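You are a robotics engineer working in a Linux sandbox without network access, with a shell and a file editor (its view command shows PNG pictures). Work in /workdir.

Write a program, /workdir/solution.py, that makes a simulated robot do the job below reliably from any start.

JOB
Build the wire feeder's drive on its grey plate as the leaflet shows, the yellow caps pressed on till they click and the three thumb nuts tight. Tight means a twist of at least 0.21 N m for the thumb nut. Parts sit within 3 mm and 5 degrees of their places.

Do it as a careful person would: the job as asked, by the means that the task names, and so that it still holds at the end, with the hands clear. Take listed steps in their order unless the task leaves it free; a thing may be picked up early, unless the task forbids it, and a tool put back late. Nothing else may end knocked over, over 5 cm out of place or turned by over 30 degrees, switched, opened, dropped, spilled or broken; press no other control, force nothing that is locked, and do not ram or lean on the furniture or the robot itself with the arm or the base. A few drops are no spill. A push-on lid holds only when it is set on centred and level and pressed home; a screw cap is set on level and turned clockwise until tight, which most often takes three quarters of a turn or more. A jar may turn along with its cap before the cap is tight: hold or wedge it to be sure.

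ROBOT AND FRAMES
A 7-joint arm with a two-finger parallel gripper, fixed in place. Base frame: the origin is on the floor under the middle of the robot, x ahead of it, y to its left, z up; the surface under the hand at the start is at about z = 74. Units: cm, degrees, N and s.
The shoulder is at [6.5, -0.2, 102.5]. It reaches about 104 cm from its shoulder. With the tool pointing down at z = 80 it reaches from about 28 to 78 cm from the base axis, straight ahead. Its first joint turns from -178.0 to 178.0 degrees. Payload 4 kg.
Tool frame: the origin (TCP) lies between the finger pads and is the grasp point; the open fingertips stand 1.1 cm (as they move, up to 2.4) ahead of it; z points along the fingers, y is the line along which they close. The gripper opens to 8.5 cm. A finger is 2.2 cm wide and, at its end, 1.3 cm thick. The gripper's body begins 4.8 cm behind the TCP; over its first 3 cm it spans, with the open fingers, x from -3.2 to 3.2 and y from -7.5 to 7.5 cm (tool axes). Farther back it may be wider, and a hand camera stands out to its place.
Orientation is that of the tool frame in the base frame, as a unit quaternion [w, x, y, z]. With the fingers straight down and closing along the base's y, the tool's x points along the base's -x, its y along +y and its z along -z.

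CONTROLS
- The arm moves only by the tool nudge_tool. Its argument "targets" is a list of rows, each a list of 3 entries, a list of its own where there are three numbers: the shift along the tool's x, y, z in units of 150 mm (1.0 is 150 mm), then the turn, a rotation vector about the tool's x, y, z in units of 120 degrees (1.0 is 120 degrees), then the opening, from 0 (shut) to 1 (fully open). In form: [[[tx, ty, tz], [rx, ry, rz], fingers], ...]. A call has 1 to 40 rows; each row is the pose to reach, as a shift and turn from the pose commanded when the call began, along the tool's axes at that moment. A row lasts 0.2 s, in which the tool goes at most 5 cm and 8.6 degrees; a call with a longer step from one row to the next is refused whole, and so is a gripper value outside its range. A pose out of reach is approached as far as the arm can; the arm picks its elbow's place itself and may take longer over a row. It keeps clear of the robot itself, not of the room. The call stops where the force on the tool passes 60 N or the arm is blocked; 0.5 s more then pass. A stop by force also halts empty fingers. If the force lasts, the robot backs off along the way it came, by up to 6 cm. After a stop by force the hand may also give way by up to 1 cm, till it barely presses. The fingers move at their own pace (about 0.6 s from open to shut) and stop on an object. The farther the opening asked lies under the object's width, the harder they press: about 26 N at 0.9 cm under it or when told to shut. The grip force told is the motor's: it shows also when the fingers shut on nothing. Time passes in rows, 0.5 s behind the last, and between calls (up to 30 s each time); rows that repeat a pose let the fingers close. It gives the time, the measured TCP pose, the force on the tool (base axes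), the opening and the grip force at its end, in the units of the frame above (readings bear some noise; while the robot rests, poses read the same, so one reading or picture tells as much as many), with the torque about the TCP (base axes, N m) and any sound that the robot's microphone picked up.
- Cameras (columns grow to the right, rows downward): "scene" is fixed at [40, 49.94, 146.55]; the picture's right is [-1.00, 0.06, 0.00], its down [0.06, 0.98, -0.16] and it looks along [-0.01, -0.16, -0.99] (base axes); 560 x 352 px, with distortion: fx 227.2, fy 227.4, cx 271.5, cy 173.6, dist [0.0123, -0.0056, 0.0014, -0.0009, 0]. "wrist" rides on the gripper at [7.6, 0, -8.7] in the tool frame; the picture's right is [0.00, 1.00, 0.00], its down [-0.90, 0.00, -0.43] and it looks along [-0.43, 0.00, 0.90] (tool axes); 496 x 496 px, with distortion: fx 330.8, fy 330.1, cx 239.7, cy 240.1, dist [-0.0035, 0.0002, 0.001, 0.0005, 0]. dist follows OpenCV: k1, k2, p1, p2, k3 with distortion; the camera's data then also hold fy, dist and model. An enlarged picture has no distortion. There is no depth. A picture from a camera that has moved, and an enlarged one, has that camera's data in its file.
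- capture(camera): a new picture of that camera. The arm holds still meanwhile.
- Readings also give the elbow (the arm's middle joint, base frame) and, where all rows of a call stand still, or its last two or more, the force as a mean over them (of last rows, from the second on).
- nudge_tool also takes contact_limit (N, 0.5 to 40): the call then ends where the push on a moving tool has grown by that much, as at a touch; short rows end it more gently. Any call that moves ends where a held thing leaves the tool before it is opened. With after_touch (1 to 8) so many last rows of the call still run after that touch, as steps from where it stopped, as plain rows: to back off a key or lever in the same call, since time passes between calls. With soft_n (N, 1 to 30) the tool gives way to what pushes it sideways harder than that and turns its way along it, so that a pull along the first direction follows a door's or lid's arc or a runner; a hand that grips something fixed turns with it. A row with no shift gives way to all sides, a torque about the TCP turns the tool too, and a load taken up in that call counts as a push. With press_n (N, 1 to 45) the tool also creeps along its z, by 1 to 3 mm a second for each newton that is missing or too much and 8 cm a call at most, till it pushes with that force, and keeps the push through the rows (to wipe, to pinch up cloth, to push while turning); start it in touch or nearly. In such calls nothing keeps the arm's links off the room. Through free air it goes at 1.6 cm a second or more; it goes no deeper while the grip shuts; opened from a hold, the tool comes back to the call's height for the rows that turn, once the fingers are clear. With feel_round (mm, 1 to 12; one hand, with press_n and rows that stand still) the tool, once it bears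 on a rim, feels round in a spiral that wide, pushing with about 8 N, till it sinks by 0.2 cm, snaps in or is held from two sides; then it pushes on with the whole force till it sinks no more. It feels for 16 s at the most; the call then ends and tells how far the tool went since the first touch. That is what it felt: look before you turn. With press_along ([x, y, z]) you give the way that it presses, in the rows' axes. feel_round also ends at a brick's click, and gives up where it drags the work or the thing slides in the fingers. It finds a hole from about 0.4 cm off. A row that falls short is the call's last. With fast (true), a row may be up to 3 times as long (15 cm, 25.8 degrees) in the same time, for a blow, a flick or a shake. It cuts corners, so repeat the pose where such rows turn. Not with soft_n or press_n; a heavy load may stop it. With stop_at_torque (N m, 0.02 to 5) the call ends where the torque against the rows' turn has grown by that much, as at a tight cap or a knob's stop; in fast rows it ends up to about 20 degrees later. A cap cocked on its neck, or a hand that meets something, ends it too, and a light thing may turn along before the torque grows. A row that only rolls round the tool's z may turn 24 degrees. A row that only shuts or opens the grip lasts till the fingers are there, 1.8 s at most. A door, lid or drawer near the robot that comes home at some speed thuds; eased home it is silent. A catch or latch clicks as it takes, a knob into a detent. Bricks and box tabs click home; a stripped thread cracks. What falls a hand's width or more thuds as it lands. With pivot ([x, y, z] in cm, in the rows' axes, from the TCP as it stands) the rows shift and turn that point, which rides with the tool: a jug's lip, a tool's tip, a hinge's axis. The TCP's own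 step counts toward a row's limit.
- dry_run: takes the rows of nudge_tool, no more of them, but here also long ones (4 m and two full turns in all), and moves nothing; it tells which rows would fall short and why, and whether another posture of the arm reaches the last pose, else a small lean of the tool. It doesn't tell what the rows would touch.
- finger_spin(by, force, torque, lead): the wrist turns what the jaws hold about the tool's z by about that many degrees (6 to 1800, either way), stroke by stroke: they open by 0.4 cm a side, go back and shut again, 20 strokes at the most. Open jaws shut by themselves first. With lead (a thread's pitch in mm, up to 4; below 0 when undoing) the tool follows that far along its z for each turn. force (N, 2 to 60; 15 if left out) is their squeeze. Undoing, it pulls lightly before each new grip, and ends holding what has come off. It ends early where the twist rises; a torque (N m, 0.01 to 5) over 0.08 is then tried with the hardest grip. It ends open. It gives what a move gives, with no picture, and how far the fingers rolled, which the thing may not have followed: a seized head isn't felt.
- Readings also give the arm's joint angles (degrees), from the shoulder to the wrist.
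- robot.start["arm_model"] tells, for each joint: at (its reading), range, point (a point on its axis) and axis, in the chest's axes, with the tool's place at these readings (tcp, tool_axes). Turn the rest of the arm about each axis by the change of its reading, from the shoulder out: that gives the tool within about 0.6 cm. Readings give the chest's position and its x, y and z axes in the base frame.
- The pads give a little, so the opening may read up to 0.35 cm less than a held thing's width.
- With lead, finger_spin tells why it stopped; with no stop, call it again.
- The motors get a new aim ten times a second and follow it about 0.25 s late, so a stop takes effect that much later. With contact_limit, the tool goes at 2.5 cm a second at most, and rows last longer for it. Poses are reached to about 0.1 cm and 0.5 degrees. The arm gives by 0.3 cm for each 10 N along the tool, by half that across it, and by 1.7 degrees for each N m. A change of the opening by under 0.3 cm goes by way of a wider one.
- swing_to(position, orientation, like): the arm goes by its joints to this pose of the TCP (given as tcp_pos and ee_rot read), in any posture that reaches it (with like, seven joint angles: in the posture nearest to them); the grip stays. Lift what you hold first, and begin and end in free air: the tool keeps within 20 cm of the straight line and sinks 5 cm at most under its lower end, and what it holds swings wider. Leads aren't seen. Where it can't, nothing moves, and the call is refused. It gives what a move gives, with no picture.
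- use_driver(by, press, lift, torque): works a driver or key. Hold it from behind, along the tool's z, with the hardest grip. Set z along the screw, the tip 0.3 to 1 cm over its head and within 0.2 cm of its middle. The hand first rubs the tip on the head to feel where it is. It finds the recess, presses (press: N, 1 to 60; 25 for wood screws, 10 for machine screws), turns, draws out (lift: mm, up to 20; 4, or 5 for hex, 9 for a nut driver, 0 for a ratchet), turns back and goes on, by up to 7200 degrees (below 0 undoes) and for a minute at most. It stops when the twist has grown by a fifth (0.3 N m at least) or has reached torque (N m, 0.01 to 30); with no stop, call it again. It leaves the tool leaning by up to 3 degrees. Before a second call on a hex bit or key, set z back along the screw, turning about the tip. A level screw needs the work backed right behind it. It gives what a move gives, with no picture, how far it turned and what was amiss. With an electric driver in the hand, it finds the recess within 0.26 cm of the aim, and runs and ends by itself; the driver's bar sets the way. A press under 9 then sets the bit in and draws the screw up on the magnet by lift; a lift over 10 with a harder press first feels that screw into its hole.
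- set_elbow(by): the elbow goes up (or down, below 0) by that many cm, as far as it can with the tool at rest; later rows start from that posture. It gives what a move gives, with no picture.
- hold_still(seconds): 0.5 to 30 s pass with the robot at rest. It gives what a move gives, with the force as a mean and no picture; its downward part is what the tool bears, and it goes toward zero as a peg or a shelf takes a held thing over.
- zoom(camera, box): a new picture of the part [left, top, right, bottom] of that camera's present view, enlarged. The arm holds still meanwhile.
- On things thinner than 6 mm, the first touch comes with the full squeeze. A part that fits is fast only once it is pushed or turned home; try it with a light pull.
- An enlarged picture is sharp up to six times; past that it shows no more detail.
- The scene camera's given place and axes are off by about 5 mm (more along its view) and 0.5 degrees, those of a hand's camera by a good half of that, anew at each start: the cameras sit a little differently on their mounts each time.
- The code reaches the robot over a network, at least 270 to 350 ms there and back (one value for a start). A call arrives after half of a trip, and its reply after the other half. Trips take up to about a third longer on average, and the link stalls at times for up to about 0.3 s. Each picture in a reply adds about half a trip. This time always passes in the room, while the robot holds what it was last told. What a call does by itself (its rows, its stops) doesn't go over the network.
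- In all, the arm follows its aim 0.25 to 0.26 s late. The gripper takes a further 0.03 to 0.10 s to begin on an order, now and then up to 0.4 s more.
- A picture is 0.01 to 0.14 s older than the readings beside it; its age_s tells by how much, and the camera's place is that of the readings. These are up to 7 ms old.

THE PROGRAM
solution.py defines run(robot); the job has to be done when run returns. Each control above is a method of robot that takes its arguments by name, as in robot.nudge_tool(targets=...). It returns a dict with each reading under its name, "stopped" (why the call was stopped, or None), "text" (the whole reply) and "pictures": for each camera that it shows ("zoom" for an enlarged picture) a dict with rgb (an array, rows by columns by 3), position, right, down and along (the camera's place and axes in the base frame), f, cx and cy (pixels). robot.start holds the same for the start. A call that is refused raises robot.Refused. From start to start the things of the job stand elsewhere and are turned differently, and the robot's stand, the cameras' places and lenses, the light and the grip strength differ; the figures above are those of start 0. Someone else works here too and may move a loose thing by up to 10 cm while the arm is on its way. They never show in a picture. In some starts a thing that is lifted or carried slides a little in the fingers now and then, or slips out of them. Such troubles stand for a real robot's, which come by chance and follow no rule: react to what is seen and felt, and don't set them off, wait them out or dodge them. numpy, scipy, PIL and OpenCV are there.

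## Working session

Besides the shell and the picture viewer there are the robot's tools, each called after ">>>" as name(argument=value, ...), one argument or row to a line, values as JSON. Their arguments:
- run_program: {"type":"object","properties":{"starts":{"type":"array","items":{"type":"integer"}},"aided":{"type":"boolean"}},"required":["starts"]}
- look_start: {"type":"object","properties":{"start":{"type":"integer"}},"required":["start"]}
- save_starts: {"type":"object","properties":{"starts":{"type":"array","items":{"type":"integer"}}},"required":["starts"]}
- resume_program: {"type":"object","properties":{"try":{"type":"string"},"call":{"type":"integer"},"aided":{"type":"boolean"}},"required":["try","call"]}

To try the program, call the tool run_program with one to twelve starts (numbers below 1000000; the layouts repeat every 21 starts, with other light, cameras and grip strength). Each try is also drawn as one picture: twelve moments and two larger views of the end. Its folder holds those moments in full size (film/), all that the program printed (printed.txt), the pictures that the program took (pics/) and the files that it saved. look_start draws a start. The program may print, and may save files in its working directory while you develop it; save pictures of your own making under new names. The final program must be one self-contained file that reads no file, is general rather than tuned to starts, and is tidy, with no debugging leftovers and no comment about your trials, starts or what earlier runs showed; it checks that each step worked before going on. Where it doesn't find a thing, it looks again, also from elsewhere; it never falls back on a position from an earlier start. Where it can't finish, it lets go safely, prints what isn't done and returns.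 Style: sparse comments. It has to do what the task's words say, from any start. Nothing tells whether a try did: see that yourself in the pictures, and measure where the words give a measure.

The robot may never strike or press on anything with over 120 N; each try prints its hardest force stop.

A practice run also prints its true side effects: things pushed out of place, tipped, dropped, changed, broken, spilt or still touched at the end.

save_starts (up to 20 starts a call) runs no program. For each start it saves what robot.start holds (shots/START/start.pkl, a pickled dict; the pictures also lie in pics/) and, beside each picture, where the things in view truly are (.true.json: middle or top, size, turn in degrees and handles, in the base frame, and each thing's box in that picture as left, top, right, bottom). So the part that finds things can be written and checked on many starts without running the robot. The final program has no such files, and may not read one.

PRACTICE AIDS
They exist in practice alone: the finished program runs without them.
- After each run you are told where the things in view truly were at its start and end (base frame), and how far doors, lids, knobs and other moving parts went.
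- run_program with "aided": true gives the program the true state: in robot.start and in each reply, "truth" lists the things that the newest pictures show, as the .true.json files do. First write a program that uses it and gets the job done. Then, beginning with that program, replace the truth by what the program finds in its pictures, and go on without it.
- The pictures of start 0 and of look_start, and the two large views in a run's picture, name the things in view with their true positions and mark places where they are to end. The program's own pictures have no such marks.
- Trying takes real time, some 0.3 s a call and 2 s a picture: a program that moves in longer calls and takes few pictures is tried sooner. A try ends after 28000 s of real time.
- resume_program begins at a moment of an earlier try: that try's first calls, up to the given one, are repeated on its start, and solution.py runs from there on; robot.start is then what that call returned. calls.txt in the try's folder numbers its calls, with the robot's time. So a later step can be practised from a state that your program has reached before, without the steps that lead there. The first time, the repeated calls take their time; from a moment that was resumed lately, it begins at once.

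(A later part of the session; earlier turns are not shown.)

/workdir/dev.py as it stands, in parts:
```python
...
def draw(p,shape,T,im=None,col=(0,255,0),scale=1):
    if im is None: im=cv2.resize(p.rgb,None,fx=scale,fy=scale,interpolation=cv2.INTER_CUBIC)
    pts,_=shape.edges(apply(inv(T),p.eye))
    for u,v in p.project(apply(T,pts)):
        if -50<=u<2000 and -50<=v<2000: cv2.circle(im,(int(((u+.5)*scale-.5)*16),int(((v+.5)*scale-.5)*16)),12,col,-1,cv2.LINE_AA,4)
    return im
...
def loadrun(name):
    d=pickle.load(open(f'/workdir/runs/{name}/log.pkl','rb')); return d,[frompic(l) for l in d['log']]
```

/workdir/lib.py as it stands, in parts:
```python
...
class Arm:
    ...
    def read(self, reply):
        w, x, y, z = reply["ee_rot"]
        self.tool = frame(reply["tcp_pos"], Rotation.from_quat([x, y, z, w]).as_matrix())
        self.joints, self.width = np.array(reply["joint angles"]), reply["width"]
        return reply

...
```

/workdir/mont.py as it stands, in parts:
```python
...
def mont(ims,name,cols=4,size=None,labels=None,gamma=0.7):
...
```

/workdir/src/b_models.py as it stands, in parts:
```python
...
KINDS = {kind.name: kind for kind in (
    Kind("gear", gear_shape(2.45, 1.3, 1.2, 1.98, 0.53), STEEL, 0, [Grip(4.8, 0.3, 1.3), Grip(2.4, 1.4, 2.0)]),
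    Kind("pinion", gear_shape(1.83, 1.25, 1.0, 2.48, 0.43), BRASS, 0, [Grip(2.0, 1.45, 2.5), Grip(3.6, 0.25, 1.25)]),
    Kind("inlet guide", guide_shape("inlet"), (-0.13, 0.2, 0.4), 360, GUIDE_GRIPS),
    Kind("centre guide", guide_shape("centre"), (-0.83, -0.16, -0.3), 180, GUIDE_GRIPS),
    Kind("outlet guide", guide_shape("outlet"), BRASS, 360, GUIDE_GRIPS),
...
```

View /workdir/runs/012_start2/film.png

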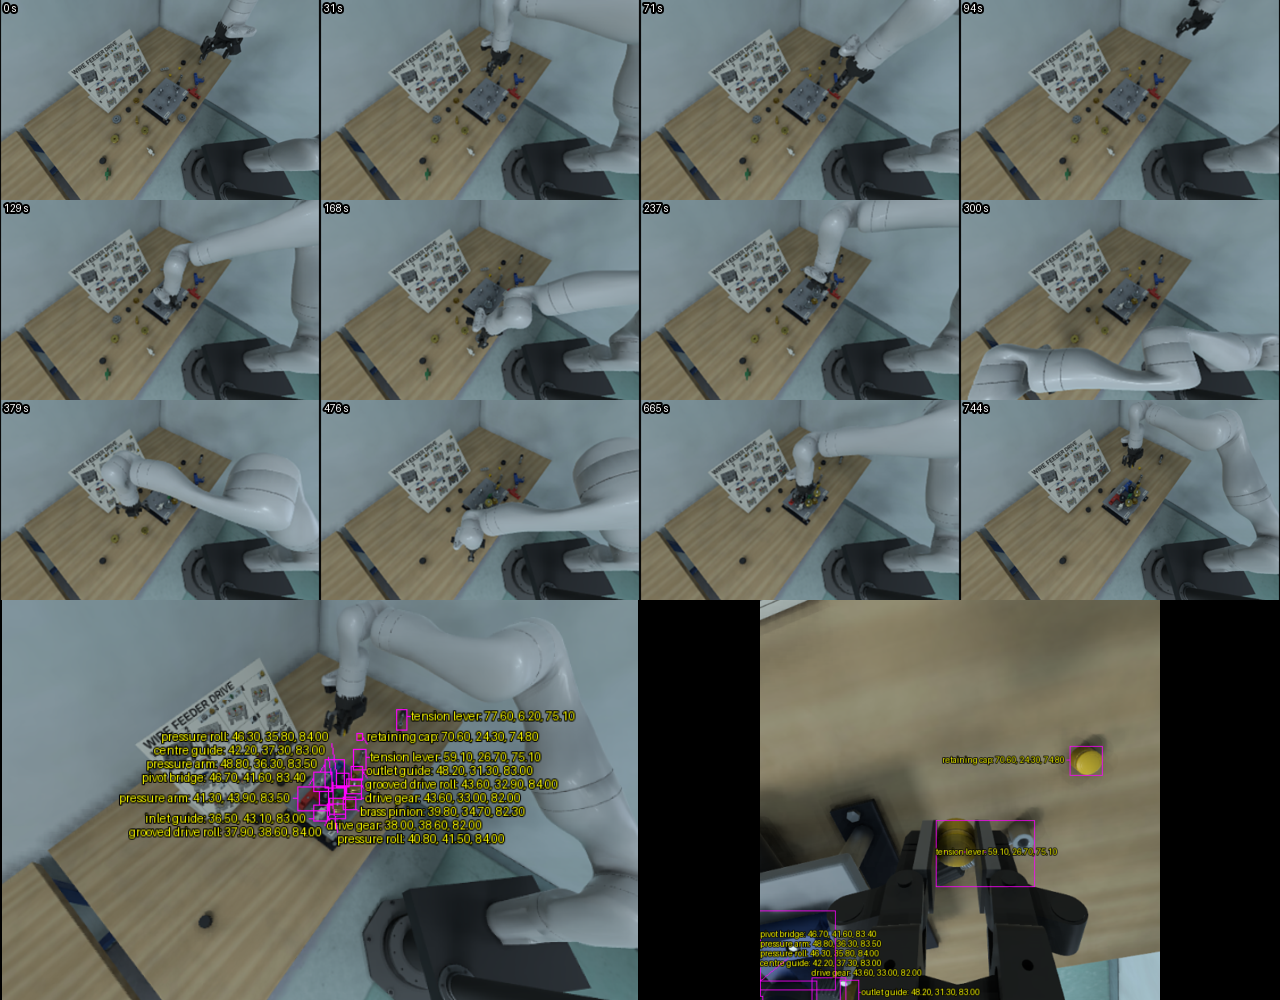

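```bash
cd /workdir && sed -n '151,$p' runs/012_start2/debug.txt | grep -v '^   \[' | grep -v '^held firm' | cut -c1-140 | awk '/^held free/{f=$0; next} {print}' | head -150; grep -h STOP runs/012_start*/debug.txt | sed 's/.*STOP//' | sed 's/[0-9]\+/N/g' | sort | uniq -c | cut -c1-500
```

```text
SETBACK the part left the fingers
grasp centre guide [ 8.167 70.701 73.963] False 3.2 [ 88.252  70.726  78.208  -0.      0.    -58.143]
close look [ 0.043  0.129 -0.004] [-0.    -0.     0.459] 0.9451533555984497
grasp centre guide [ 8.21  70.831 73.959] False 3.2 [ 88.512  70.745  79.105 -14.341  -4.399 -72.945]
close look [ 0.003 -0.055 -0.002] [-0.     0.    -0.627] 0.9838830232620239
width 1.63 1.6
grasp centre guide [17.461 49.262 73.958] True 3.2 [76.912 50.567 78.903  0.    -0.    -0.234]
close look [ 0.001 -0.274 -0.003] [-0.     0.     0.424] 0.9325062036514282
width 1.6 1.6
off [-0.069  0.119  2.703] [ 0.692  0.125 -0.354] lag [ 0.02  -0.121 -0.04 ]
off [ 0.12  -0.014  1.433] [-0.165  0.416  0.33 ] lag [-0.077 -0.057 -0.014]
short [-0.051 -0.052  0.029]
off [-0.105  0.021 -0.263] [ 0.347  0.725 -0.335] lag [-0.013 -0.004  0.   ]
placed [ 0.103 -0.015  0.044] [-0.391 -0.765 -0.044] 0.7821306586265564
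=== STEP outlet guide 360.4
grasp outlet guide [32.233 56.789 73.962] True 3.2 [ 65.211  62.543  78.907   0.      0.002 -64.263]
close look [-0.017  0.041 -0.002] [-0.    -0.     0.038] 0.8509030938148499
width 1.6 1.6
off [ 0.042 -0.013  2.954] [ 0.007  1.706 -0.063] lag [-0.02  -0.007 -0.197]
off [0.002 0.094 1.537] [-0.265 -0.356 -0.025] lag [ 0.037  0.095 -0.064]
short [ 0.056  0.057 -0.164]
off [ 0.093 -0.02  -0.085] [ 0.138 -0.353 -0.011] lag [0.061 0.03  0.147]
placed [ 0.03  -0.006 -0.054] [-0.285  0.676 -0.04 ] 0.878300130367279
=== STEP drive roll 396.8
grasp drive roll [26.741 52.817 73.962] True 5.6 [68.567 56.732 76.831  0.     0.     6.433]
close look [-0.04   0.077 -0.005] [ 0.  0. -0.] 0.8992288112640381
width 3.98 4.0
off [-0.     0.051  5.246] [ 0.073  0.089 -0.138] lag [-0.037  0.024 -0.061]
off [0.049 0.003 3.701] [ 0.067  0.039 -0.116] lag [-0.018  0.071 -0.057]
short [ 0.012  0.06  -0.204]
off [-0.016 -0.029 -0.146] [ 0.33  -0.101 -0.112] lag [0.011 0.034 0.09 ]
placed [-0.05  -0.056 -0.171] [-0.333  0.    -0.001] 0.7936904430389404
=== STEP drive roll 435.4
grasp drive roll [23.957 69.048 73.96 ] False 5.6 [ 75.43   70.998  77.037  -0.112 -14.999  -0.43 ]
close look [-0.01   0.081 -0.001] [-0.  0.  0.] 0.8428985476493835
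width 3.99 4.0
grasp drive roll [17.461 49.262 73.958] True 5.6 [76.912 50.567 76.827  0.    -0.    -0.021]
close look [ 0.008  0.026 -0.002] [0. 0. 0.] 0.8960705399513245
width 3.99 4.0
off [-0.078  0.024  5.228] [-0.378 -0.064  0.354] lag [ 0.081  0.039 -0.071]
off [-0.083 -0.051  3.653] [0.06  0.232 0.351] lag [ 0.075  0.129 -0.121]
short [ 0.105  0.132 -0.268]
off [ 0.043  0.015 -0.156] [ 0.021 -0.39   0.366] lag [-0.028 -0.028 -0.016]
placed [ 0.048 -0.032 -0.2  ] [-0.418  0.064  0.002] 0.8553723096847534
=== STEP red arm 499.6
grasp red arm [50.176 22.022 73.954] True 3.6 [24.903 44.728 76.738 -0.003 -0.001 16.577]
close look [ 0.05   0.056 -0.025] [ 0.    -0.002 -0.022] 0.8676548004150391
width 2.04 2.0
off [ 0.185 -0.072  4.42 ] [ 0.508  0.056 -0.335] lag [ 0.068 -0.18  -0.119]
off [-0.093 -0.064  3.022] [-0.138  0.299 -0.408] lag [-0.003 -0.142 -0.01 ]
short [ 0.044 -0.077 -0.124]
off [-0.034  0.081 -0.13 ] [ 0.345 -0.143  0.123] lag [ 0.024 -0.085  0.154]
placed [-0.051  0.082 -0.15 ] [ 0.205 -0.076  0.104] 0.8736584782600403
=== STEP blue arm 536.8
grasp blue arm [55.999 15.345 73.949] True 3.6 [ 14.963  56.658  76.733   0.002   0.    -23.438]
close look [ 0.078  0.021 -0.013] [ 0.    -0.    -0.046] 0.9525108933448792
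width 2.0 2.0
off [0.081 0.002 4.375] [ 0.12   0.319 -0.071] lag [ 0.078 -0.099 -0.128]
off [-0.048 -0.051  3.126] [ 0.057  0.522 -0.043] lag [ 0.033 -0.144  0.044]
short [-0.025 -0.119 -0.101]
off [-0.063 -0.032 -0.148] [-0.143  0.246 -0.079] lag [-0.038 -0.124  0.191]
placed [-0.061 -0.055 -0.155] [-0.228 -0.331 -0.12 ] 0.8944159746170044
=== STEP bridge 571.0
grasp bridge [70.814 35.344 73.967] False 3.6 [28.346 73.693 76.803 14.129 -5.037 70.381]
close look [-0.031  0.107  0.001] [-0.    -0.    -0.115] 0.9609375
width 2.02 2.0
grasp bridge [52.128 18.878 73.967] True 3.6 [22.252 49.829 76.601  0.    -0.     0.012]
close look [-0.049 -0.113  0.002] [-0.    -0.    -0.495] 0.9730057120323181
width 2.0 2.0
off [0.116 0.081 4.204] [0.021 0.471 0.538] lag [-0.153  0.042 -0.189]
off [-0.033  0.043  2.877] [-0.079 -0.191 -0.259] lag [-0.158 -0.02  -0.107]
short [-0.131 -0.018 -0.098]
off [-0.004  0.007 -0.002] [ 0.154 -0.035  0.058] lag [-0.028 -0.001 -0.007]
placed [-0.042 -0.026  0.048] [-0.004 -0.195  0.052] 0.9933132529258728
=== STEP pressure roll 635.0
grasp pressure roll [39.394 21.568 73.962] True 5.2 [32.825 40.139 77.179 -0.     0.    -2.825]
close look [ 0.054  0.06  -0.005] [-0. -0.  0.] 0.971997857093811
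width 3.55 3.6
off [-0.194 -0.135  4.937] [ 0.518 -1.074 -0.191] lag [-0.177 -0.198 -0.061]
off [0.145 0.149 3.368] [ 0.025  0.114 -0.168] lag [-0.07  -0.013 -0.097]
short [-0.008  0.001 -0.284]
off [ 0.051 -0.02  -0.168] [ 0.045 -0.083 -0.178] lag [-0.023 -0.024  0.011]
placed [ 0.056 -0.012 -0.207] [-0.276  0.013 -0.002] 0.7512550950050354
=== STEP pressure roll 669.7
grasp pressure roll [75.574 20.246 73.961] False 5.2 [ 16.226  72.098  77.384  -0.321 -14.997  -1.226]
close look [ 0.084  0.071 -0.001] [-0. -0.  0.] 0.9030599594116211
width 3.5 3.6
grasp pressure roll [54.254 12.516 73.967] True 5.2 [14.533 50.238 77.184  0.    -0.    -0.069]
close look [-0.002  0.048 -0.005] [-0.  0.  0.] 0.9803865551948547
width 3.47 3.6
off [-0.044 -0.096  4.789] [-0.217  0.837 -0.061] lag [ 0.128  0.007 -0.05 ]
off [-0.012  0.112  3.332] [-0.025  0.019 -0.037] lag [ 0.072  0.11  -0.115]
short [-0.04   0.098 -0.287]
off [-0.105  0.024 -0.174] [ 0.013 -0.025 -0.025] lag [-0.038  0.078 -0.006]
placed [-0.137  0.006 -0.214] [-0.298 -0.299 -0.001] 0.780221164226532
=== STEP cap 728.0
grasp cap [64.497 32.287 73.962] True 3.5 [28.894 66.803 76.75  -0.    -0.     1.106]
close look [ 0.076  0.068 -0.002] [-0. -0. -0.] 0.9487455487251282
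width 1.84 1.9
SETBACK no room for the hand
      1  stopped in row N: it sank and bears again, or is held from two sides; the commanded pose is now the measured one {'mean force': [-N.N, -N.N, N.N], 'the tool went since the first touch': [-N.N, N.N, -N.N], 'stopped in row N': 'it sank and bears again, or is held from two sides; the commanded pose is now the measured one'}
      1  stopped in row N: the force on the tool changed by as much as was asked; the commanded pose now lies on the row's line, as far along as the tool got {'heard': 'snap', 'stopped in row N': "the force on the tool changed by as much as was asked; the commanded pose now lies on the row's line, as far along as the tool got"}
     19  stopped in row N: the force on the tool changed by as much as was asked; the commanded pose now lies on the row's line, as far along as the tool got {'stopped in row N': "the force on the tool changed by as much as was asked; the commanded pose now lies on the row's line, as far along as the tool got"}
      2  stopped in row N: the held thing left the tool; the commanded pose is now the measured one {'stopped in row N': 'the held thing left the tool; the commanded pose is now the measured one'}
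```

```bash
cd /workdir && grep -n 'SETBACK\|STEP\|feel_round\|press_n\|sound' runs/012_start7/debug.txt | cut -c1-420; tail -12 runs/012_start2/debug.txt | cut -c1-250
```

```text
23:=== STEP gear 146.1
50:=== STEP gear 184.5
94:=== STEP pinion 244.9
110:SETBACK no pinion was found
127:SETBACK no pinion was found
144:SETBACK no pinion was found
161:SETBACK no pinion was found
178:SETBACK no pinion was found
180:=== STEP inlet guide 686.6
208:=== STEP centre guide 719.6
247:SETBACK the fingers missed the part
260:SETBACK the fingers missed the part
275:SETBACK the fingers missed the part
291:SETBACK the centre guide wasn't where it was looked for
293:=== STEP outlet guide 926.8
317:   [510 955.5] nudge_tool {'targets': 3, 'press_n': 10, 'feel_round': 3} tcp [37.47, 34.96, 86.1] F [0.0, 0.0, 0.6] w 1.6 q [43, 34, -7, 97, 5, 50, 82] STOP stopped in row 3: it sank and bears again, or is held from two sides; the commanded pose is now the measured one {'mean force': [-0.05, -1.0, 4.28], 'the tool went since the first touch': [-0.01, 0.0, -1.07], 'stopped in row 3': 'it sank and bears again, or i
325:=== STEP drive roll 959.6
335:SETBACK the fingers missed the part
350:SETBACK the part left the fingers
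397:=== STEP drive roll 1076.8
425:=== STEP red arm 1123.5
454:=== STEP blue arm 1157.8
498:=== STEP bridge 1221.6
525:=== STEP pressure roll 1254.3
553:=== STEP pressure roll 1291.7
580:=== STEP cap 1324.6
601:   [722 1357.5] nudge_tool {'targets': 9, 'press_n': 25} tcp [30.29, 45.2, 87.39] F [-4.4, -5.7, 26.6] w 1.9 q [69, 37, 12, 88, -9, 56, 6]  {'mean force': [-3.15, -4.88, 20.22]}
609:=== STEP cap 1362.1
620:SETBACK no room for the hand
=== STEP cap 728.0
grasp cap [64.497 32.287 73.962] True 3.5 [28.894 66.803 76.75  -0.    -0.     1.106]
   [385 733.6] nudge_tool {'targets': 16} tcp [64.57, 32.38, 85.74] F [-0.4, -0.5, -0.4] w 3.56 q [30, 60, 2, 43, -2, 77, 2]  {'mean force': [0.34, 0.2, -0.18]}
close look [ 0.076  0.068 -0.002] [-0. -0. -0.] 0.9487455487251282
   [387 735.7] nudge_tool {'targets': 1} tcp [64.55, 32.37, 83.27] F [0.1, -0.5, -0.4] w 3.56 q [30, 61, 2, 45, -2, 74, 2]  
   [388 739.2] nudge_tool {'targets': 2, 'contact_limit': 5} tcp [64.59, 32.35, 76.62] F [-0.4, -0.3, -0.4] w 3.56 q [30, 65, 2, 49, -2, 66, 2]  
   [389 740.7] nudge_tool {'targets': 2} tcp [64.58, 32.35, 76.62] F [-0.3, -0.2, 0.1] w 1.84 q [30, 65, 2, 49, -2, 66, 2]  {'mean force': [0.04, -0.08, 0.04]}
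width 1.84 1.9
held firm [ 0.02  -0.014  0.013] [ 0.007 -0.221 -0.   ] 0.56
held free [ 0.005 -0.016 -0.062] [-0.111 -7.95   0.002] 0.98
   [391 743.3] nudge_tool {'targets': 5} tcp [64.59, 32.42, 85.71] F [-0.4, 0.0, -0.2] w 1.84 q [30, 60, 2, 43, -2, 77, 2]  
SETBACK no room for the hand
```

```bash
cd /workdir && sed -n '208,292p;308,362p;580,621p' runs/012_start7/debug.txt | sed 's/ q \[[^]]*\]//; s/the commanded pose.*//' | cut -c1-200
```

```text
=== STEP centre guide 719.6
grasp centre guide [-6.499 71.003 74.076] False 3.2 [ 99.999  71.721  79.223  -0.364 -14.996  -1.392]
   [371 726.1] nudge_tool {'targets': 22} tcp [-6.16, 68.3, 87.87] F [0.3, 0.7, -0.6] w 3.18  {'mean force': [0.07, 0.12, -0.14]}
close look [-0.062  0.022 -0.003] [0.    0.    0.212] 0.9462032914161682
   [373 728.0] nudge_tool {'targets': 1} tcp [-6.33, 68.91, 85.53] F [-0.3, 0.2, -0.1] w 3.18  
   [374 731.4] nudge_tool {'targets': 2, 'contact_limit': 5} tcp [-6.51, 70.62, 79.17] F [0.1, 0.2, 0.0] w 3.18  
   [375 733.3] nudge_tool {'targets': 2} tcp [-6.51, 70.61, 79.17] F [0.9, -0.4, 0.3] w 1.58  {'mean force': [-0.09, 0.13, 0.2]}
width 1.58 1.6
held firm [-0.033 -0.007  0.016] [-0.005 -0.075 -0.84 ] 0.61
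held free [-0.134 -0.011  0.152] [ 0.202 -0.221 -0.873] 0.66
   [377 735.9] nudge_tool {'targets': 5} tcp [-6.18, 68.26, 87.87] F [0.2, -1.0, 0.2] w 1.58  
   [379 740.8] nudge_tool {'targets': 17} tcp [13.43, 50.4, 85.12] F [-0.4, -0.3, 0.8] w 1.58  {'mean force': [0.09, -0.3, 0.03]}
   [380 742.9] set_elbow {'by': 20} tcp [13.41, 50.41, 85.13] F [-0.6, -0.3, 1.1] w 1.58  {'out of reach, approached as far as the arm can': 'row 1'}
held firm [-0.029  0.001  0.009] [ 0.015 -0.227  0.139] 0.64
held free [-0.116 -0.008  0.16 ] [0.304 0.09  0.345] 0.86
   [382 744.9] nudge_tool {'targets': 2} tcp [13.48, 50.49, 80.81] F [-0.3, 0.1, 0.7] w 0.19  
   [383 745.9] nudge_tool {'targets': 7, 'contact_limit': 3} tcp [13.49, 50.51, 80.87] F [-0.4, -0.1, -0.6] w 0.19 STOP stopped in row 1: the held thing left the tool; 
   [384 747.4] nudge_tool {'targets': 2} tcp [13.49, 50.51, 80.86] F [-0.1, 0.3, -0.3] w 2.84  {'mean force': [0.13, 0.06, 0.15]}
   [385 748.8] nudge_tool {'targets': 3} tcp [13.46, 50.39, 90.0] F [-0.9, -0.5, 0.9] w 2.79  
grasp centre guide [13.23  50.735 74.078] True 3.2 [81.901 51.247 79.024  0.    -0.    45.698]
   [387 751.9] nudge_tool {'targets': 9} tcp [13.22, 50.66, 88.09] F [-0.5, -0.3, 0.0] w 3.17  {'mean force': [-0.33, -0.29, -0.08]}
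grasp centre guide [ 9.772 55.873 74.08 ] True 3.2 [ 86.149  56.001  79.025  -0.001   0.001 -42.563]
   [391 759.5] nudge_tool {'targets': 19} tcp [9.72, 55.84, 88.0] F [-0.5, -0.2, 0.1] w 3.17  {'mean force': [0.06, 0.08, -0.07]}
grasp centre guide [10.636 56.374 74.08 ] True 3.2 [ 85.309  56.565  79.026   0.     -0.    -48.161]
   [395 764.6] nudge_tool {'targets': 7} tcp [10.65, 56.32, 87.98] F [-0.2, 0.6, 0.7] w 3.17  {'mean force': [0.27, 0.06, 0.18]}
   [396 766.1] set_elbow {'by': 20} tcp [10.66, 56.33, 87.98] F [-0.1, -0.7, -0.6] w 3.17  {'out of reach, approached as far as the arm can': 'row 1'}
grasp centre guide [10.579 56.043 74.082] True 3.2 [85.339 56.23  79.028 -0.    -0.    86.841]
   [400 775.2] nudge_tool {'targets': 25} tcp [10.6, 55.99, 88.04] F [-0.8, -0.4, -0.1] w 3.17  {'mean force': [0.1, -0.13, -0.16]}
close look [ 0.28  -0.066 -0.   ] [-0.     0.    -4.116] 0.20255188643932343
   [406 785.7] nudge_tool {'targets': 20} tcp [10.41, 55.03, 107.95] F [0.2, 0.4, 1.0] w 3.17  {'mean force': [-0.06, -0.02, -0.1]}
grasp centre guide [ 9.973 55.968 74.081] True 3.2 [ 85.95   56.109  79.026  -0.      0.    -43.107]
   [410 792.1] nudge_tool {'targets': 14} tcp [9.95, 55.92, 87.99] F [0.0, -0.2, 0.0] w 3.17  {'mean force': [-0.18, -0.08, -0.1]}
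close look [ 0.334  0.24  -0.001] [ 0.     0.    -1.748] 0.41389188170433044
   [413 796.0] nudge_tool {'targets': 1} tcp [10.26, 56.07, 85.39] F [0.4, 0.5, -0.5] w 3.17  
   [414 799.5] nudge_tool {'targets': 2, 'contact_limit': 5} tcp [10.23, 56.17, 79.0] F [0.8, -0.5, 0.1] w 3.17  
   [415 801.0] nudge_tool {'targets': 2} tcp [10.23, 56.16, 79.01] F [1.1, 0.2, 0.4] w 0.26  {'mean force': [0.05, 0.07, -0.22]}
width 0.26 1.6
   [416 802.4] nudge_tool {'targets': 2} tcp [10.23, 56.16, 79.0] F [0.0, 0.1, 0.1] w 3.25  {'mean force': [-0.34, 0.19, -0.02]}
   [417 803.8] nudge_tool {'targets': 3} tcp [10.19, 56.22, 88.01] F [-0.7, 0.3, -0.1] w 3.25  
SETBACK the fingers missed the part
   [418 805.6] nudge_tool {'targets': 2} tcp [10.27, 56.22, 92.97] F [0.0, 0.3, -0.5] w 8.52  
   [420 810.0] nudge_tool {'targets': 16} tcp [15.52, 72.3, 105.74] F [-0.5, -0.7, -0.9] w 8.52  {'mean force': [0.0, 0.2, 0.05]}
   [424 816.0] nudge_tool {'targets': 14} tcp [1.97, 61.01, 105.88] F [0.4, 1.1, 0.7] w 8.52  {'mean force': [-0.37, 0.27, -0.25]}
grasp centre guide [10.108 55.785 74.08 ] True 3.2 [ 85.799  55.936  79.026   0.      0.    -24.441]
   [428 822.3] nudge_tool {'targets': 13} tcp [10.03, 55.74, 87.95] F [0.2, 0.3, 0.2] w 3.27  {'mean force': [0.33, -0.44, -0.52]}
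close look [ 0.018  0.212 -0.   ] [ 0.     0.    -6.394] 0.4064021408557892
   [431 825.5] nudge_tool {'targets': 1} tcp [10.07, 55.94, 85.52] F [0.3, 0.4, -0.5] w 3.27  
   [432 828.9] nudge_tool {'targets': 2, 'contact_limit': 5} tcp [10.1, 55.97, 79.03] F [0.2, 0.3, 0.6] w 3.27  
   [433 830.8] nudge_tool {'targets': 2} tcp [10.1, 55.95, 79.02] F [-0.2, -0.1, 0.4] w 0.33  {'mean force': [-0.06, -0.11, -0.05]}
width 0.33 1.6
   [434 832.3] nudge_tool {'targets': 2} tcp [10.1, 55.95, 79.02] F [0.5, -0.5, -0.2] w 3.19  {'mean force': [0.1, -0.08, -0.14]}
   [435 833.7] nudge_tool {'targets': 3} tcp [10.1, 55.96, 88.12] F [0.2, 0.5, -0.3] w 3.19  
SETBACK the fingers missed the part
   [436 835.0] nudge_tool {'targets': 2} tcp [10.12, 55.88, 93.03] F [-0.4, -0.2, -1.2] w 8.51  
   [438 839.0] nudge_tool {'targets': 14} tcp [15.62, 72.36, 105.76] F [0.1, 0.3, 0.8] w 8.51  {'mean force': [0.04, 0.28, -0.13]}
   [442 845.2] nudge_tool {'targets': 14} tcp [1.99, 60.91, 105.93] F [0.3, 0.7, 0.2] w 8.51  {'mean force': [-0.22, -0.43, 0.13]}
grasp centre guide [ 9.836 55.869 74.081] True 3.2 [ 86.082  56.001  79.026  -0.      0.    -45.357]
   [446 852.3] nudge_tool {'targets': 16} tcp [9.82, 55.8, 88.09] F [0.0, 0.1, 0.5] w 3.16  {'mean force': [-0.07, 0.14, -0.27]}
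grasp centre guide [10.559 56.322 74.081] True 3.2 [ 85.382  56.507  79.026   0.     -0.    -52.205]
   [450 857.3] nudge_tool {'targets': 8} tcp [10.51, 56.28, 88.06] F [0.1, -0.2, 0.4] w 3.16  {'mean force': [0.12, 0.49, 0.08]}
close look [ 0.118  0.158 -0.001] [ 0.    -0.    -0.626] 0.42230284214019775
   [453 860.4] nudge_tool {'targets': 1} tcp [10.61, 56.46, 85.5] F [-0.6, -0.9, -0.1] w 3.16  
   [454 863.9] nudge_tool {'targets': 2, 'contact_limit': 5} tcp [10.72, 56.45, 79.04] F [-0.1, -0.6, 0.4] w 3.16  
   [455 865.3] nudge_tool {'targets': 2} tcp [10.72, 56.43, 79.03] F [0.4, -0.1, -0.3] w 0.3  {'mean force': [0.22, -0.43, -0.15]}
width 0.3 1.6
   [456 866.8] nudge_tool {'targets': 2} tcp [10.72, 56.43, 79.04] F [0.2, -0.2, -0.7] w 3.26  {'mean force': [-0.02, -0.21, -0.08]}
   [457 868.2] nudge_tool {'targets': 3} tcp [10.66, 56.4, 88.01] F [-0.3, 0.2, -0.4] w 3.26  
SETBACK the fingers missed the part
   [458 869.5] nudge_tool {'targets': 2} tcp [10.63, 56.45, 92.95] F [1.8, -0.2, -0.5] w 8.52  
   [460 874.3] nudge_tool {'targets': 17} tcp [15.59, 72.39, 105.81] F [-0.3, 0.2, -0.4] w 8.52  {'mean force': [0.06, 0.13, 0.05]}
   [465 882.5] nudge_tool {'targets': 14} tcp [1.95, 60.94, 105.95] F [-0.4, -0.7, -0.7] w 8.52  {'mean force': [0.18, -0.44, -0.21]}
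grasp centre guide [ 9.673 55.998 74.08 ] True 3.2 [ 86.257  56.119  79.025   0.      0.001 -39.516]
   [469 889.7] nudge_tool {'targets': 15} tcp [9.55, 55.98, 87.97] F [-0.6, 0.3, 0.3] w 3.23  {'mean force': [-0.01, -0.2, -0.34]}
grasp centre guide [10.538 56.485 74.08 ] True 3.2 [ 85.416  56.667  79.026  -0.001   0.    -40.828]
   [473 894.8] nudge_tool {'targets': 7} tcp [10.46, 56.45, 88.01] F [0.0, 0.5, -0.7] w 3.23  {'mean force': [0.14, 0.07, -0.11]}
grasp centre guide [10.512 56.005 74.081] True 3.2 [ 85.404  56.187  79.027   0.     -0.    -89.73 ]
   [477 901.0] nudge_tool {'targets': 13} tcp [10.5, 56.0, 87.98] F [-0.1, -0.1, 0.2] w 3.23  {'mean force': [0.28, 0.03, 0.02]}
grasp centre guide [10.678 55.652 74.081] True 3.2 [ 85.205  55.848  79.026   0.     -0.    -44.662]
   [481 907.2] nudge_tool {'targets': 13} tcp [10.66, 55.65, 88.01] F [-1.1, 0.4, 0.4] w 3.23  {'mean force': [-0.1, 0.01, 0.08]}
close look [0.306 0.143 0.   ] [ 0.     0.    -2.731] 0.2992914915084839
   [487 916.1] nudge_tool {'targets': 14} tcp [10.49, 54.55, 107.95] F [0.0, 0.5, 1.1] w 3.23  {'mean force': [-0.06, -0.01, 0.29]}
grasp centre guide [ 9.953 55.96  74.081] True 3.2 [ 85.969  56.1    79.026  -0.      0.    -42.266]
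   [491 923.1] nudge_tool {'targets': 14} tcp [9.95, 55.87, 87.98] F [-0.4, -0.4, -0.8] w 3.23  {'mean force': [0.21, 0.02, -0.35]}
SETBACK the centre guide wasn't where it was looked for
   [494 926.8] nudge_tool {'targets': 2} tcp [10.0, 55.93, 92.98] F [-0.1, 0.0, 0.1] w 8.48  
   [506 949.5] nudge_tool {'targets': 4} tcp [37.47, 34.95, 87.64] F [-0.1, 0.4, -1.2] w 1.6  
held firm [ 0.028  0.011 -0.005] [-0.108  0.164  0.048] 0.88
held free [ 0.068  0.019 -0.087] [-0.31   0.035 -0.004] 0.83
off [-0.02   0.046  1.317] [ 0.261  0.023 -0.014] lag [-0.076 -0.048 -0.065]
   [508 951.9] nudge_tool {'targets': 6, 'contact_limit': 5} tcp [37.48, 34.99, 87.18] F [-0.9, -0.2, -0.1] w 1.6 STOP stopped in row 5: the force on the tool changed by as much as was asked; 
short [-0.074  0.009  0.814]
held firm [-0.025  0.003  0.009] [-0.074 -0.12   0.006] 0.88
held free [ 0.164 -0.01  -0.137] [ 0.082  1.648 -0.051] 0.83
off [-0.059  0.05   0.865] [ 0.016  0.306 -0.006] lag [ 0.003  0.012 -0.005]
   [510 955.5] nudge_tool {'targets': 3, 'press_n': 10, 'feel_round': 3} tcp [37.47, 34.96, 86.1] F [0.0, 0.0, 0.6] w 1.6 STOP stopped in row 3: it sank and bears again, or is held from two sides; 
short [-0.084 -0.021 -0.266]
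held firm [ 0.004 -0.001  0.004] [-0.016  0.056 -0.009] 0.68
held free [-0.08   0.011  0.048] [-0.236 -0.707 -0.005] 0.72
off [ 0.073 -0.029 -0.231] [-0.152 -0.837 -0.029] lag [-0.01  -0.021 -0.017]
   [512 957.5] nudge_tool {'targets': 2} tcp [37.48, 34.97, 86.09] F [0.1, 0.5, -0.1] w 2.22  {'mean force': [-0.03, -0.02, 0.33]}
   [513 959.6] nudge_tool {'targets': 6} tcp [37.47, 34.94, 96.13] F [1.3, -0.1, 0.4] w 2.22  
placed [-0.066 -0.001 -0.015] [-0.303  0.384 -0.012] 0.9453784227371216
=== STEP drive roll 959.6
grasp drive roll [41.266 52.519 74.08 ] True 5.6 [ 56.127  63.256  76.949  -0.      0.    -11.127]
   [516 967.2] nudge_tool {'targets': 21} tcp [41.32, 52.55, 86.01] F [-0.3, 0.7, 0.2] w 5.66  {'mean force': [-0.1, -0.2, 0.15]}
close look [0.048 0.057 0.001] [-0.  0. -0.] 0.5263679623603821
   [518 969.0] nudge_tool {'targets': 1} tcp [41.44, 52.65, 83.52] F [0.0, 0.7, 1.0] w 5.66  
   [519 972.5] nudge_tool {'targets': 2, 'contact_limit': 5} tcp [41.35, 52.54, 76.87] F [0.3, -0.8, -0.2] w 5.66  
   [520 974.6] nudge_tool {'targets': 2} tcp [41.32, 52.57, 76.89] F [0.4, 0.5, 0.0] w 3.48  {'mean force': [-0.06, -0.06, -0.02]}
width 3.48 4.0
   [521 976.1] nudge_tool {'targets': 2} tcp [41.32, 52.57, 76.89] F [0.2, -0.1, 0.1] w 5.63  {'mean force': [-0.12, 0.25, 0.25]}
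   [522 977.6] nudge_tool {'targets': 3} tcp [41.37, 52.63, 86.03] F [-0.3, 0.8, -0.3] w 5.63  
SETBACK the fingers missed the part
   [523 978.9] nudge_tool {'targets': 2} tcp [41.46, 52.48, 90.92] F [0.6, -0.2, -0.5] w 8.51  
grasp drive roll [ 8.028 47.826 74.077] True 5.6 [87.584 47.869 76.947  0.     0.     2.416]
   [525 984.2] nudge_tool {'targets': 18} tcp [8.09, 47.9, 85.91] F [-0.5, 0.7, 1.6] w 5.65  
close look [ 0.029  0.058 -0.001] [-0.  0. -0.] 0.8971150517463684
   [528 987.9] nudge_tool {'targets': 1} tcp [8.09, 47.94, 83.36] F [-1.4, 0.7, 0.1] w 5.65  
   [529 991.3] nudge_tool {'targets': 2, 'contact_limit': 5} tcp [8.1, 47.86, 76.89] F [0.4, 0.2, 0.0] w 5.65  
   [530 992.8] nudge_tool {'targets': 2} tcp [8.08, 47.84, 76.87] F [-0.6, 0.3, -0.1] w 4.01  {'mean force': [-0.21, -0.07, 0.22]}
width 4.01 4.0
held firm [ 0.067 -0.024  0.022] [ 0.06   0.696 -0.   ] 0.63
held free [-0.032 -0.005  0.125] [ 0.004  0.359 -0.   ] 0.77
   [532 995.8] nudge_tool {'targets': 5} tcp [8.12, 47.96, 85.94] F [0.2, 0.3, 0.6] w 2.73 STOP stopped in row 5: the held thing left the tool; 
   [534 1001.7] nudge_tool {'targets': 20} tcp [27.35, 42.07, 91.34] F [0.4, -0.5, 0.4] w 2.73  {'mean force': [0.14, 0.1, 0.01]}
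held firm [0.031 0.012 0.002] [-0.01  -0.132 -0.   ] 0.08
held free [-0.33  -0.072  0.55 ] [-0.385  7.827  0.005] 0.11
SETBACK the part left the fingers
   [536 1004.2] nudge_tool {'targets': 2} tcp [27.4, 42.13, 96.38] F [0.3, -0.4, 0.4] w 8.57  
grasp drive roll [27.693 87.485 74.074] False 5.6 [ 76.088  89.435  77.164  -0.665 -34.993  -1.088]
   [538 1009.5] nudge_tool {'targets': 17} tcp [26.06, 81.81, 84.64] F [0.4, -0.1, -0.7] w 5.62  {'mean force': [-0.13, 0.29, -0.13]}
close look [-0.003  0.013 -0.001] [0. 0. 0.] 0.8327265977859497
   [540 1011.4] nudge_tool {'targets': 1} tcp [26.58, 83.24, 82.5] F [1.3, -0.7, -0.6] w 5.62  
   [541 1014.8] nudge_tool {'targets': 2, 'contact_limit': 5} tcp [27.56, 86.8, 77.2] F [-0.9, -0.2, 0.2] w 5.62  
   [542 1016.2] nudge_tool {'targets': 2} tcp [27.54, 86.82, 77.21] F [0.5, 0.0, 0.5] w 3.96  {'mean force': [-0.09, 0.0, -0.02]}
width 3.96 4.0
held firm [-0.002 -0.018  0.058] [ 0.001 -0.569 -0.   ] 0.57
held free [-0.095 -0.005  0.097] [ 0.018 -2.39   0.001] 0.77
   [544 1018.9] nudge_tool {'targets': 5} tcp [26.19, 81.79, 84.61] F [-0.3, -0.1, -1.1] w 3.96  
   [546 1024.1] nudge_tool {'targets': 18} tcp [12.65, 50.18, 83.26] F [-0.3, 0.5, -2.7] w 3.96  {'mean force': [0.0, -0.22, -1.57]}
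=== STEP cap 1324.6
grasp cap [55.567 42.246 74.079] True 3.5 [40.447 65.121 76.866 -0.     0.     4.553]
   [707 1330.6] nudge_tool {'targets': 16} tcp [55.55, 42.25, 85.95] F [-0.3, 0.7, 0.8] w 3.55  {'mean force': [-0.19, 0.0, 0.2]}
close look [-0.018  0.101 -0.002] [ 0. -0. -0.] 0.9981330037117004
   [711 1337.1] nudge_tool {'targets': 1} tcp [55.54, 42.31, 83.45] F [-0.1, 0.0, -0.4] w 3.55  
   [712 1340.5] nudge_tool {'targets': 2, 'contact_limit': 5} tcp [55.67, 42.38, 76.74] F [0.0, 0.0, -0.2] w 3.55  
   [713 1342.0] nudge_tool {'targets': 2} tcp [55.69, 42.39, 76.79] F [0.1, 0.6, -0.1] w 1.9  {'mean force': [0.2, -0.06, 0.07]}
width 1.9 1.9
held firm [-0.005 -0.008  0.021] [-0.067 -0.093 -0.   ] 0.86
held free [ 0.008 -0.005 -0.1  ] [-0.416 -7.987 -0.002] 0.91
   [715 1344.5] nudge_tool {'targets': 5} tcp [55.56, 42.28, 85.94] F [-0.2, 0.3, -0.5] w 1.9  
   [717 1349.2] nudge_tool {'targets': 14} tcp [30.17, 45.01, 90.88] F [0.0, -0.9, 0.1] w 1.9  {'mean force': [-0.69, 0.12, 0.18]}
held firm [-0.005 -0.001  0.011] [-0.062  0.107  0.   ] 0.84
held free [ 0.02  -0.001 -0.126] [-0.137 -7.779 -0.   ] 0.91
off [-0.082 -0.079  3.069] [ 0.063 -0.157  0.16 ] lag [-0.057 -0.096  0.08 ]
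   [719 1351.7] nudge_tool {'targets': 5} tcp [30.21, 45.18, 89.17] F [-0.6, -0.8, -0.6] w 1.9  
held firm [-0.003  0.004  0.003] [-0.062 -0.006 -0.   ] 0.92
held free [ 0.033 -0.001 -0.151] [-0.091 -7.919  0.003] 0.8
off [0.049 0.059 1.331] [-0.023 -0.186  0.154] lag [-0.034 -0.024  0.014]
   [721 1354.8] nudge_tool {'targets': 6, 'contact_limit': 5} tcp [30.22, 45.1, 87.85] F [0.5, 0.5, 0.3] w 1.9 STOP stopped in row 6: the force on the tool changed by as much as was asked; 
short [-0.015 -0.028  0.035]
   [722 1357.5] nudge_tool {'targets': 9, 'press_n': 25} tcp [30.29, 45.2, 87.39] F [-4.4, -5.7, 26.6] w 1.9  {'mean force': [-3.15, -4.88, 20.22]}
short [ 0.055  0.072 -0.425]
held firm [-0.199 -0.001 -0.003] [0.008 0.092 0.   ] 0.36
held free [-0.103 -0.009 -0.573] [ 0.098 -8.771  0.003] 0.93
off [0.04  0.048 0.154] [-5.917  5.92   0.18 ] lag [ 0.057  0.136 -0.437]
   [724 1360.0] nudge_tool {'targets': 2} tcp [30.3, 45.24, 87.39] F [0.2, -0.5, 0.0] w 2.48  {'mean force': [0.02, 0.12, 0.15]}
   [725 1362.1] nudge_tool {'targets': 6} tcp [30.27, 45.11, 96.02] F [-0.3, -0.1, -0.5] w 2.48  
placed [ 0.025  0.022 -0.009] [-0.415  0.362 -0.001] 0.971981942653656
=== STEP cap 1362.1
grasp cap [66.576 25.835 74.079] True 3.5 [23.102 65.846 76.867  0.     0.     6.898]
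   [728 1368.3] nudge_tool {'targets': 19} tcp [66.7, 25.78, 85.81] F [0.3, -0.7, 0.6] w 3.48  {'mean force': [0.59, -0.02, -0.21]}
close look [ 0.022  0.087 -0.002] [ 0. -0.  0.] 0.9746835231781006
   [730 1370.2] nudge_tool {'targets': 1} tcp [66.67, 25.9, 83.36] F [-0.5, 0.6, -0.7] w 3.48  
   [731 1373.7] nudge_tool {'targets': 2, 'contact_limit': 5} tcp [66.53, 25.94, 76.82] F [-0.5, 0.3, 0.2] w 3.48  
   [732 1375.3] nudge_tool {'targets': 2} tcp [66.54, 25.93, 76.83] F [0.3, -0.2, 0.1] w 1.84  {'mean force': [-0.05, 0.08, -0.04]}
width 1.84 1.9
held firm [-0.02  -0.008  0.023] [-0.043 -0.045 -0.   ] 0.8
held free [-0.013 -0.009 -0.094] [-0.593 -7.911 -0.002] 0.95
   [734 1378.0] nudge_tool {'targets': 5} tcp [66.58, 25.88, 85.69] F [0.3, -0.7, -0.8] w 1.84  
SETBACK no room for the hand
```

```bash
cd /workdir
cat mont.py; cat > tmp/u1.py <<'E'
exec(open('/workdir/dev.py').read())
ims=[]
for name in ('012_start2','012_start7'):
    d,pics=loadrun(name)
    for p in pics:
        if p.l.get('kind')=='cap':
            ims.append(p.rgb); ims.append(draw(p,KINDS['cap'].shape,p.l['T']))
print(len(ims))
ims=[ims[i] for i in (0,1,2,3,4,5,10,11)]
cv2.imwrite('tmp/a.png',np.vstack([np.hstack([cv2.resize(i,(400,400)) for i in ims[k:k+4]]) for k in (0,4)])[...,::-1])
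E
python3 tmp/u1.py
```

```text
import pickle,cv2,numpy as np
def mont(ims,name,cols=4,size=None,labels=None,gamma=0.7):
    out=[]
    for k,im in enumerate(ims):
        im=(255*(im/255.)**gamma).astype(np.uint8)
        if size: im=cv2.resize(im,(size,int(size*im.shape[0]/im.shape[1])),interpolation=cv2.INTER_AREA if size<im.shape[1] else cv2.INTER_CUBIC)
        im=np.ascontiguousarray(im)
        if labels is not None: cv2.putText(im,str(labels[k]),(4,18),0,0.55,(255,0,0),2 if len(str(labels[k]))<6 else 1)
        out.append(im)
    while len(out)%cols: out.append(out[0]*0)
    cv2.imwrite(name,np.vstack([np.hstack(out[k:k+cols]) for k in range(0,len(out),cols)])[:,:,::-1])
14
```

View /workdir/tmp/a.png

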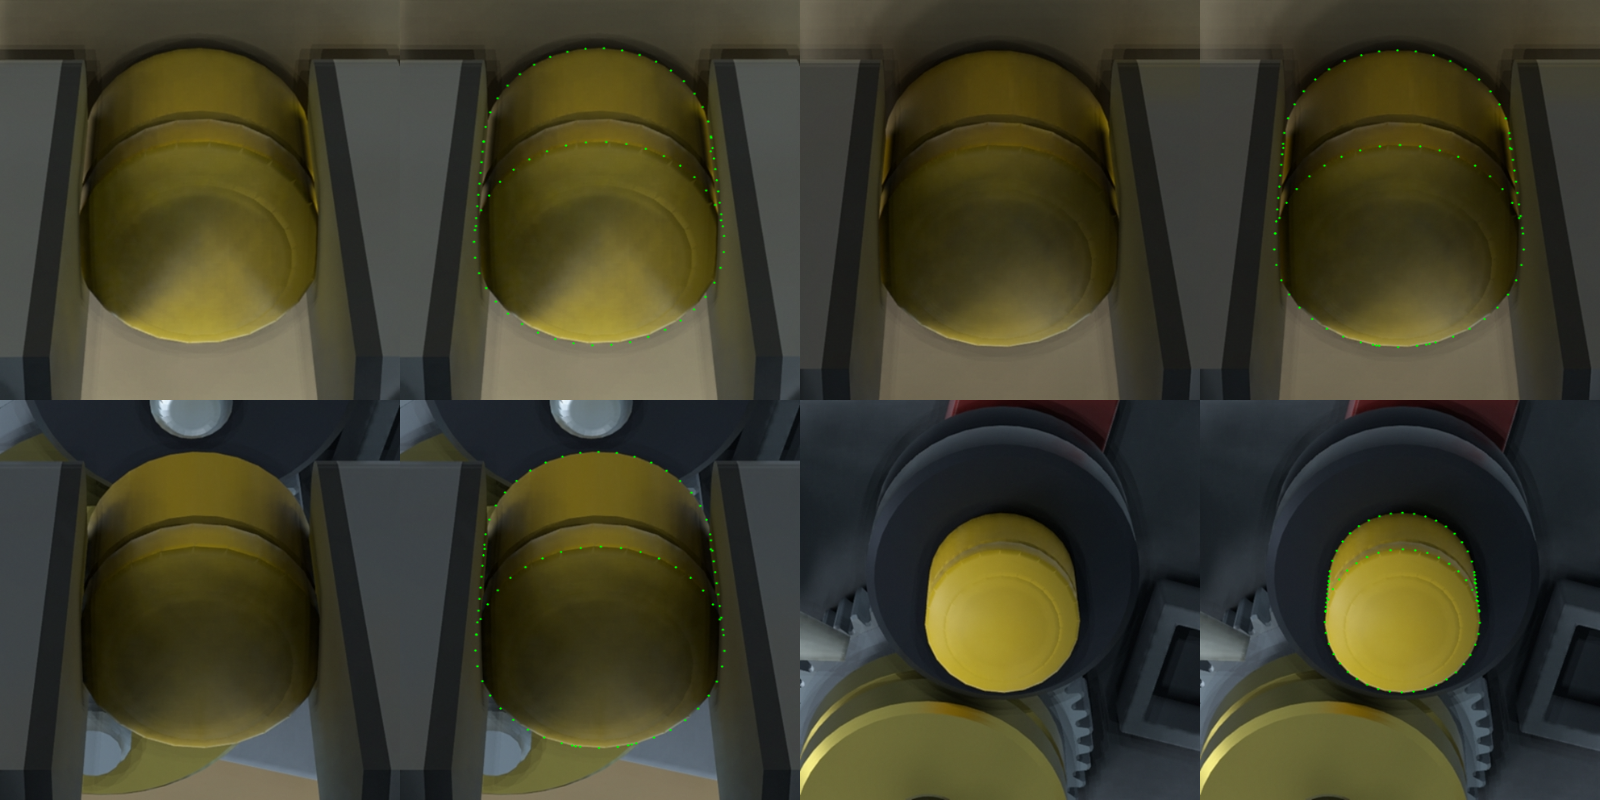

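```bash
cd /workdir && cat > tmp/u2.py <<'E'
exec(open('/workdir/dev.py').read())
ims=[];seen=set();lab=[]
d,pics=loadrun('012_start2')
for p in pics:
    k=p.l.get('kind')
    if k and not p.l.get('placed') and (k not in seen or k=='centre guide' and len([l for l in lab if l==k])<2) and k not in('cap','blue arm'):
        seen.add(k); ims.append(draw(p,KINDS[k].shape,p.l['T'])); lab.append(k)
mont(ims,'tmp/a.png',cols=4,size=440,labels=lab)
E
python3 tmp/u2.py
```

```text
(no output)
```

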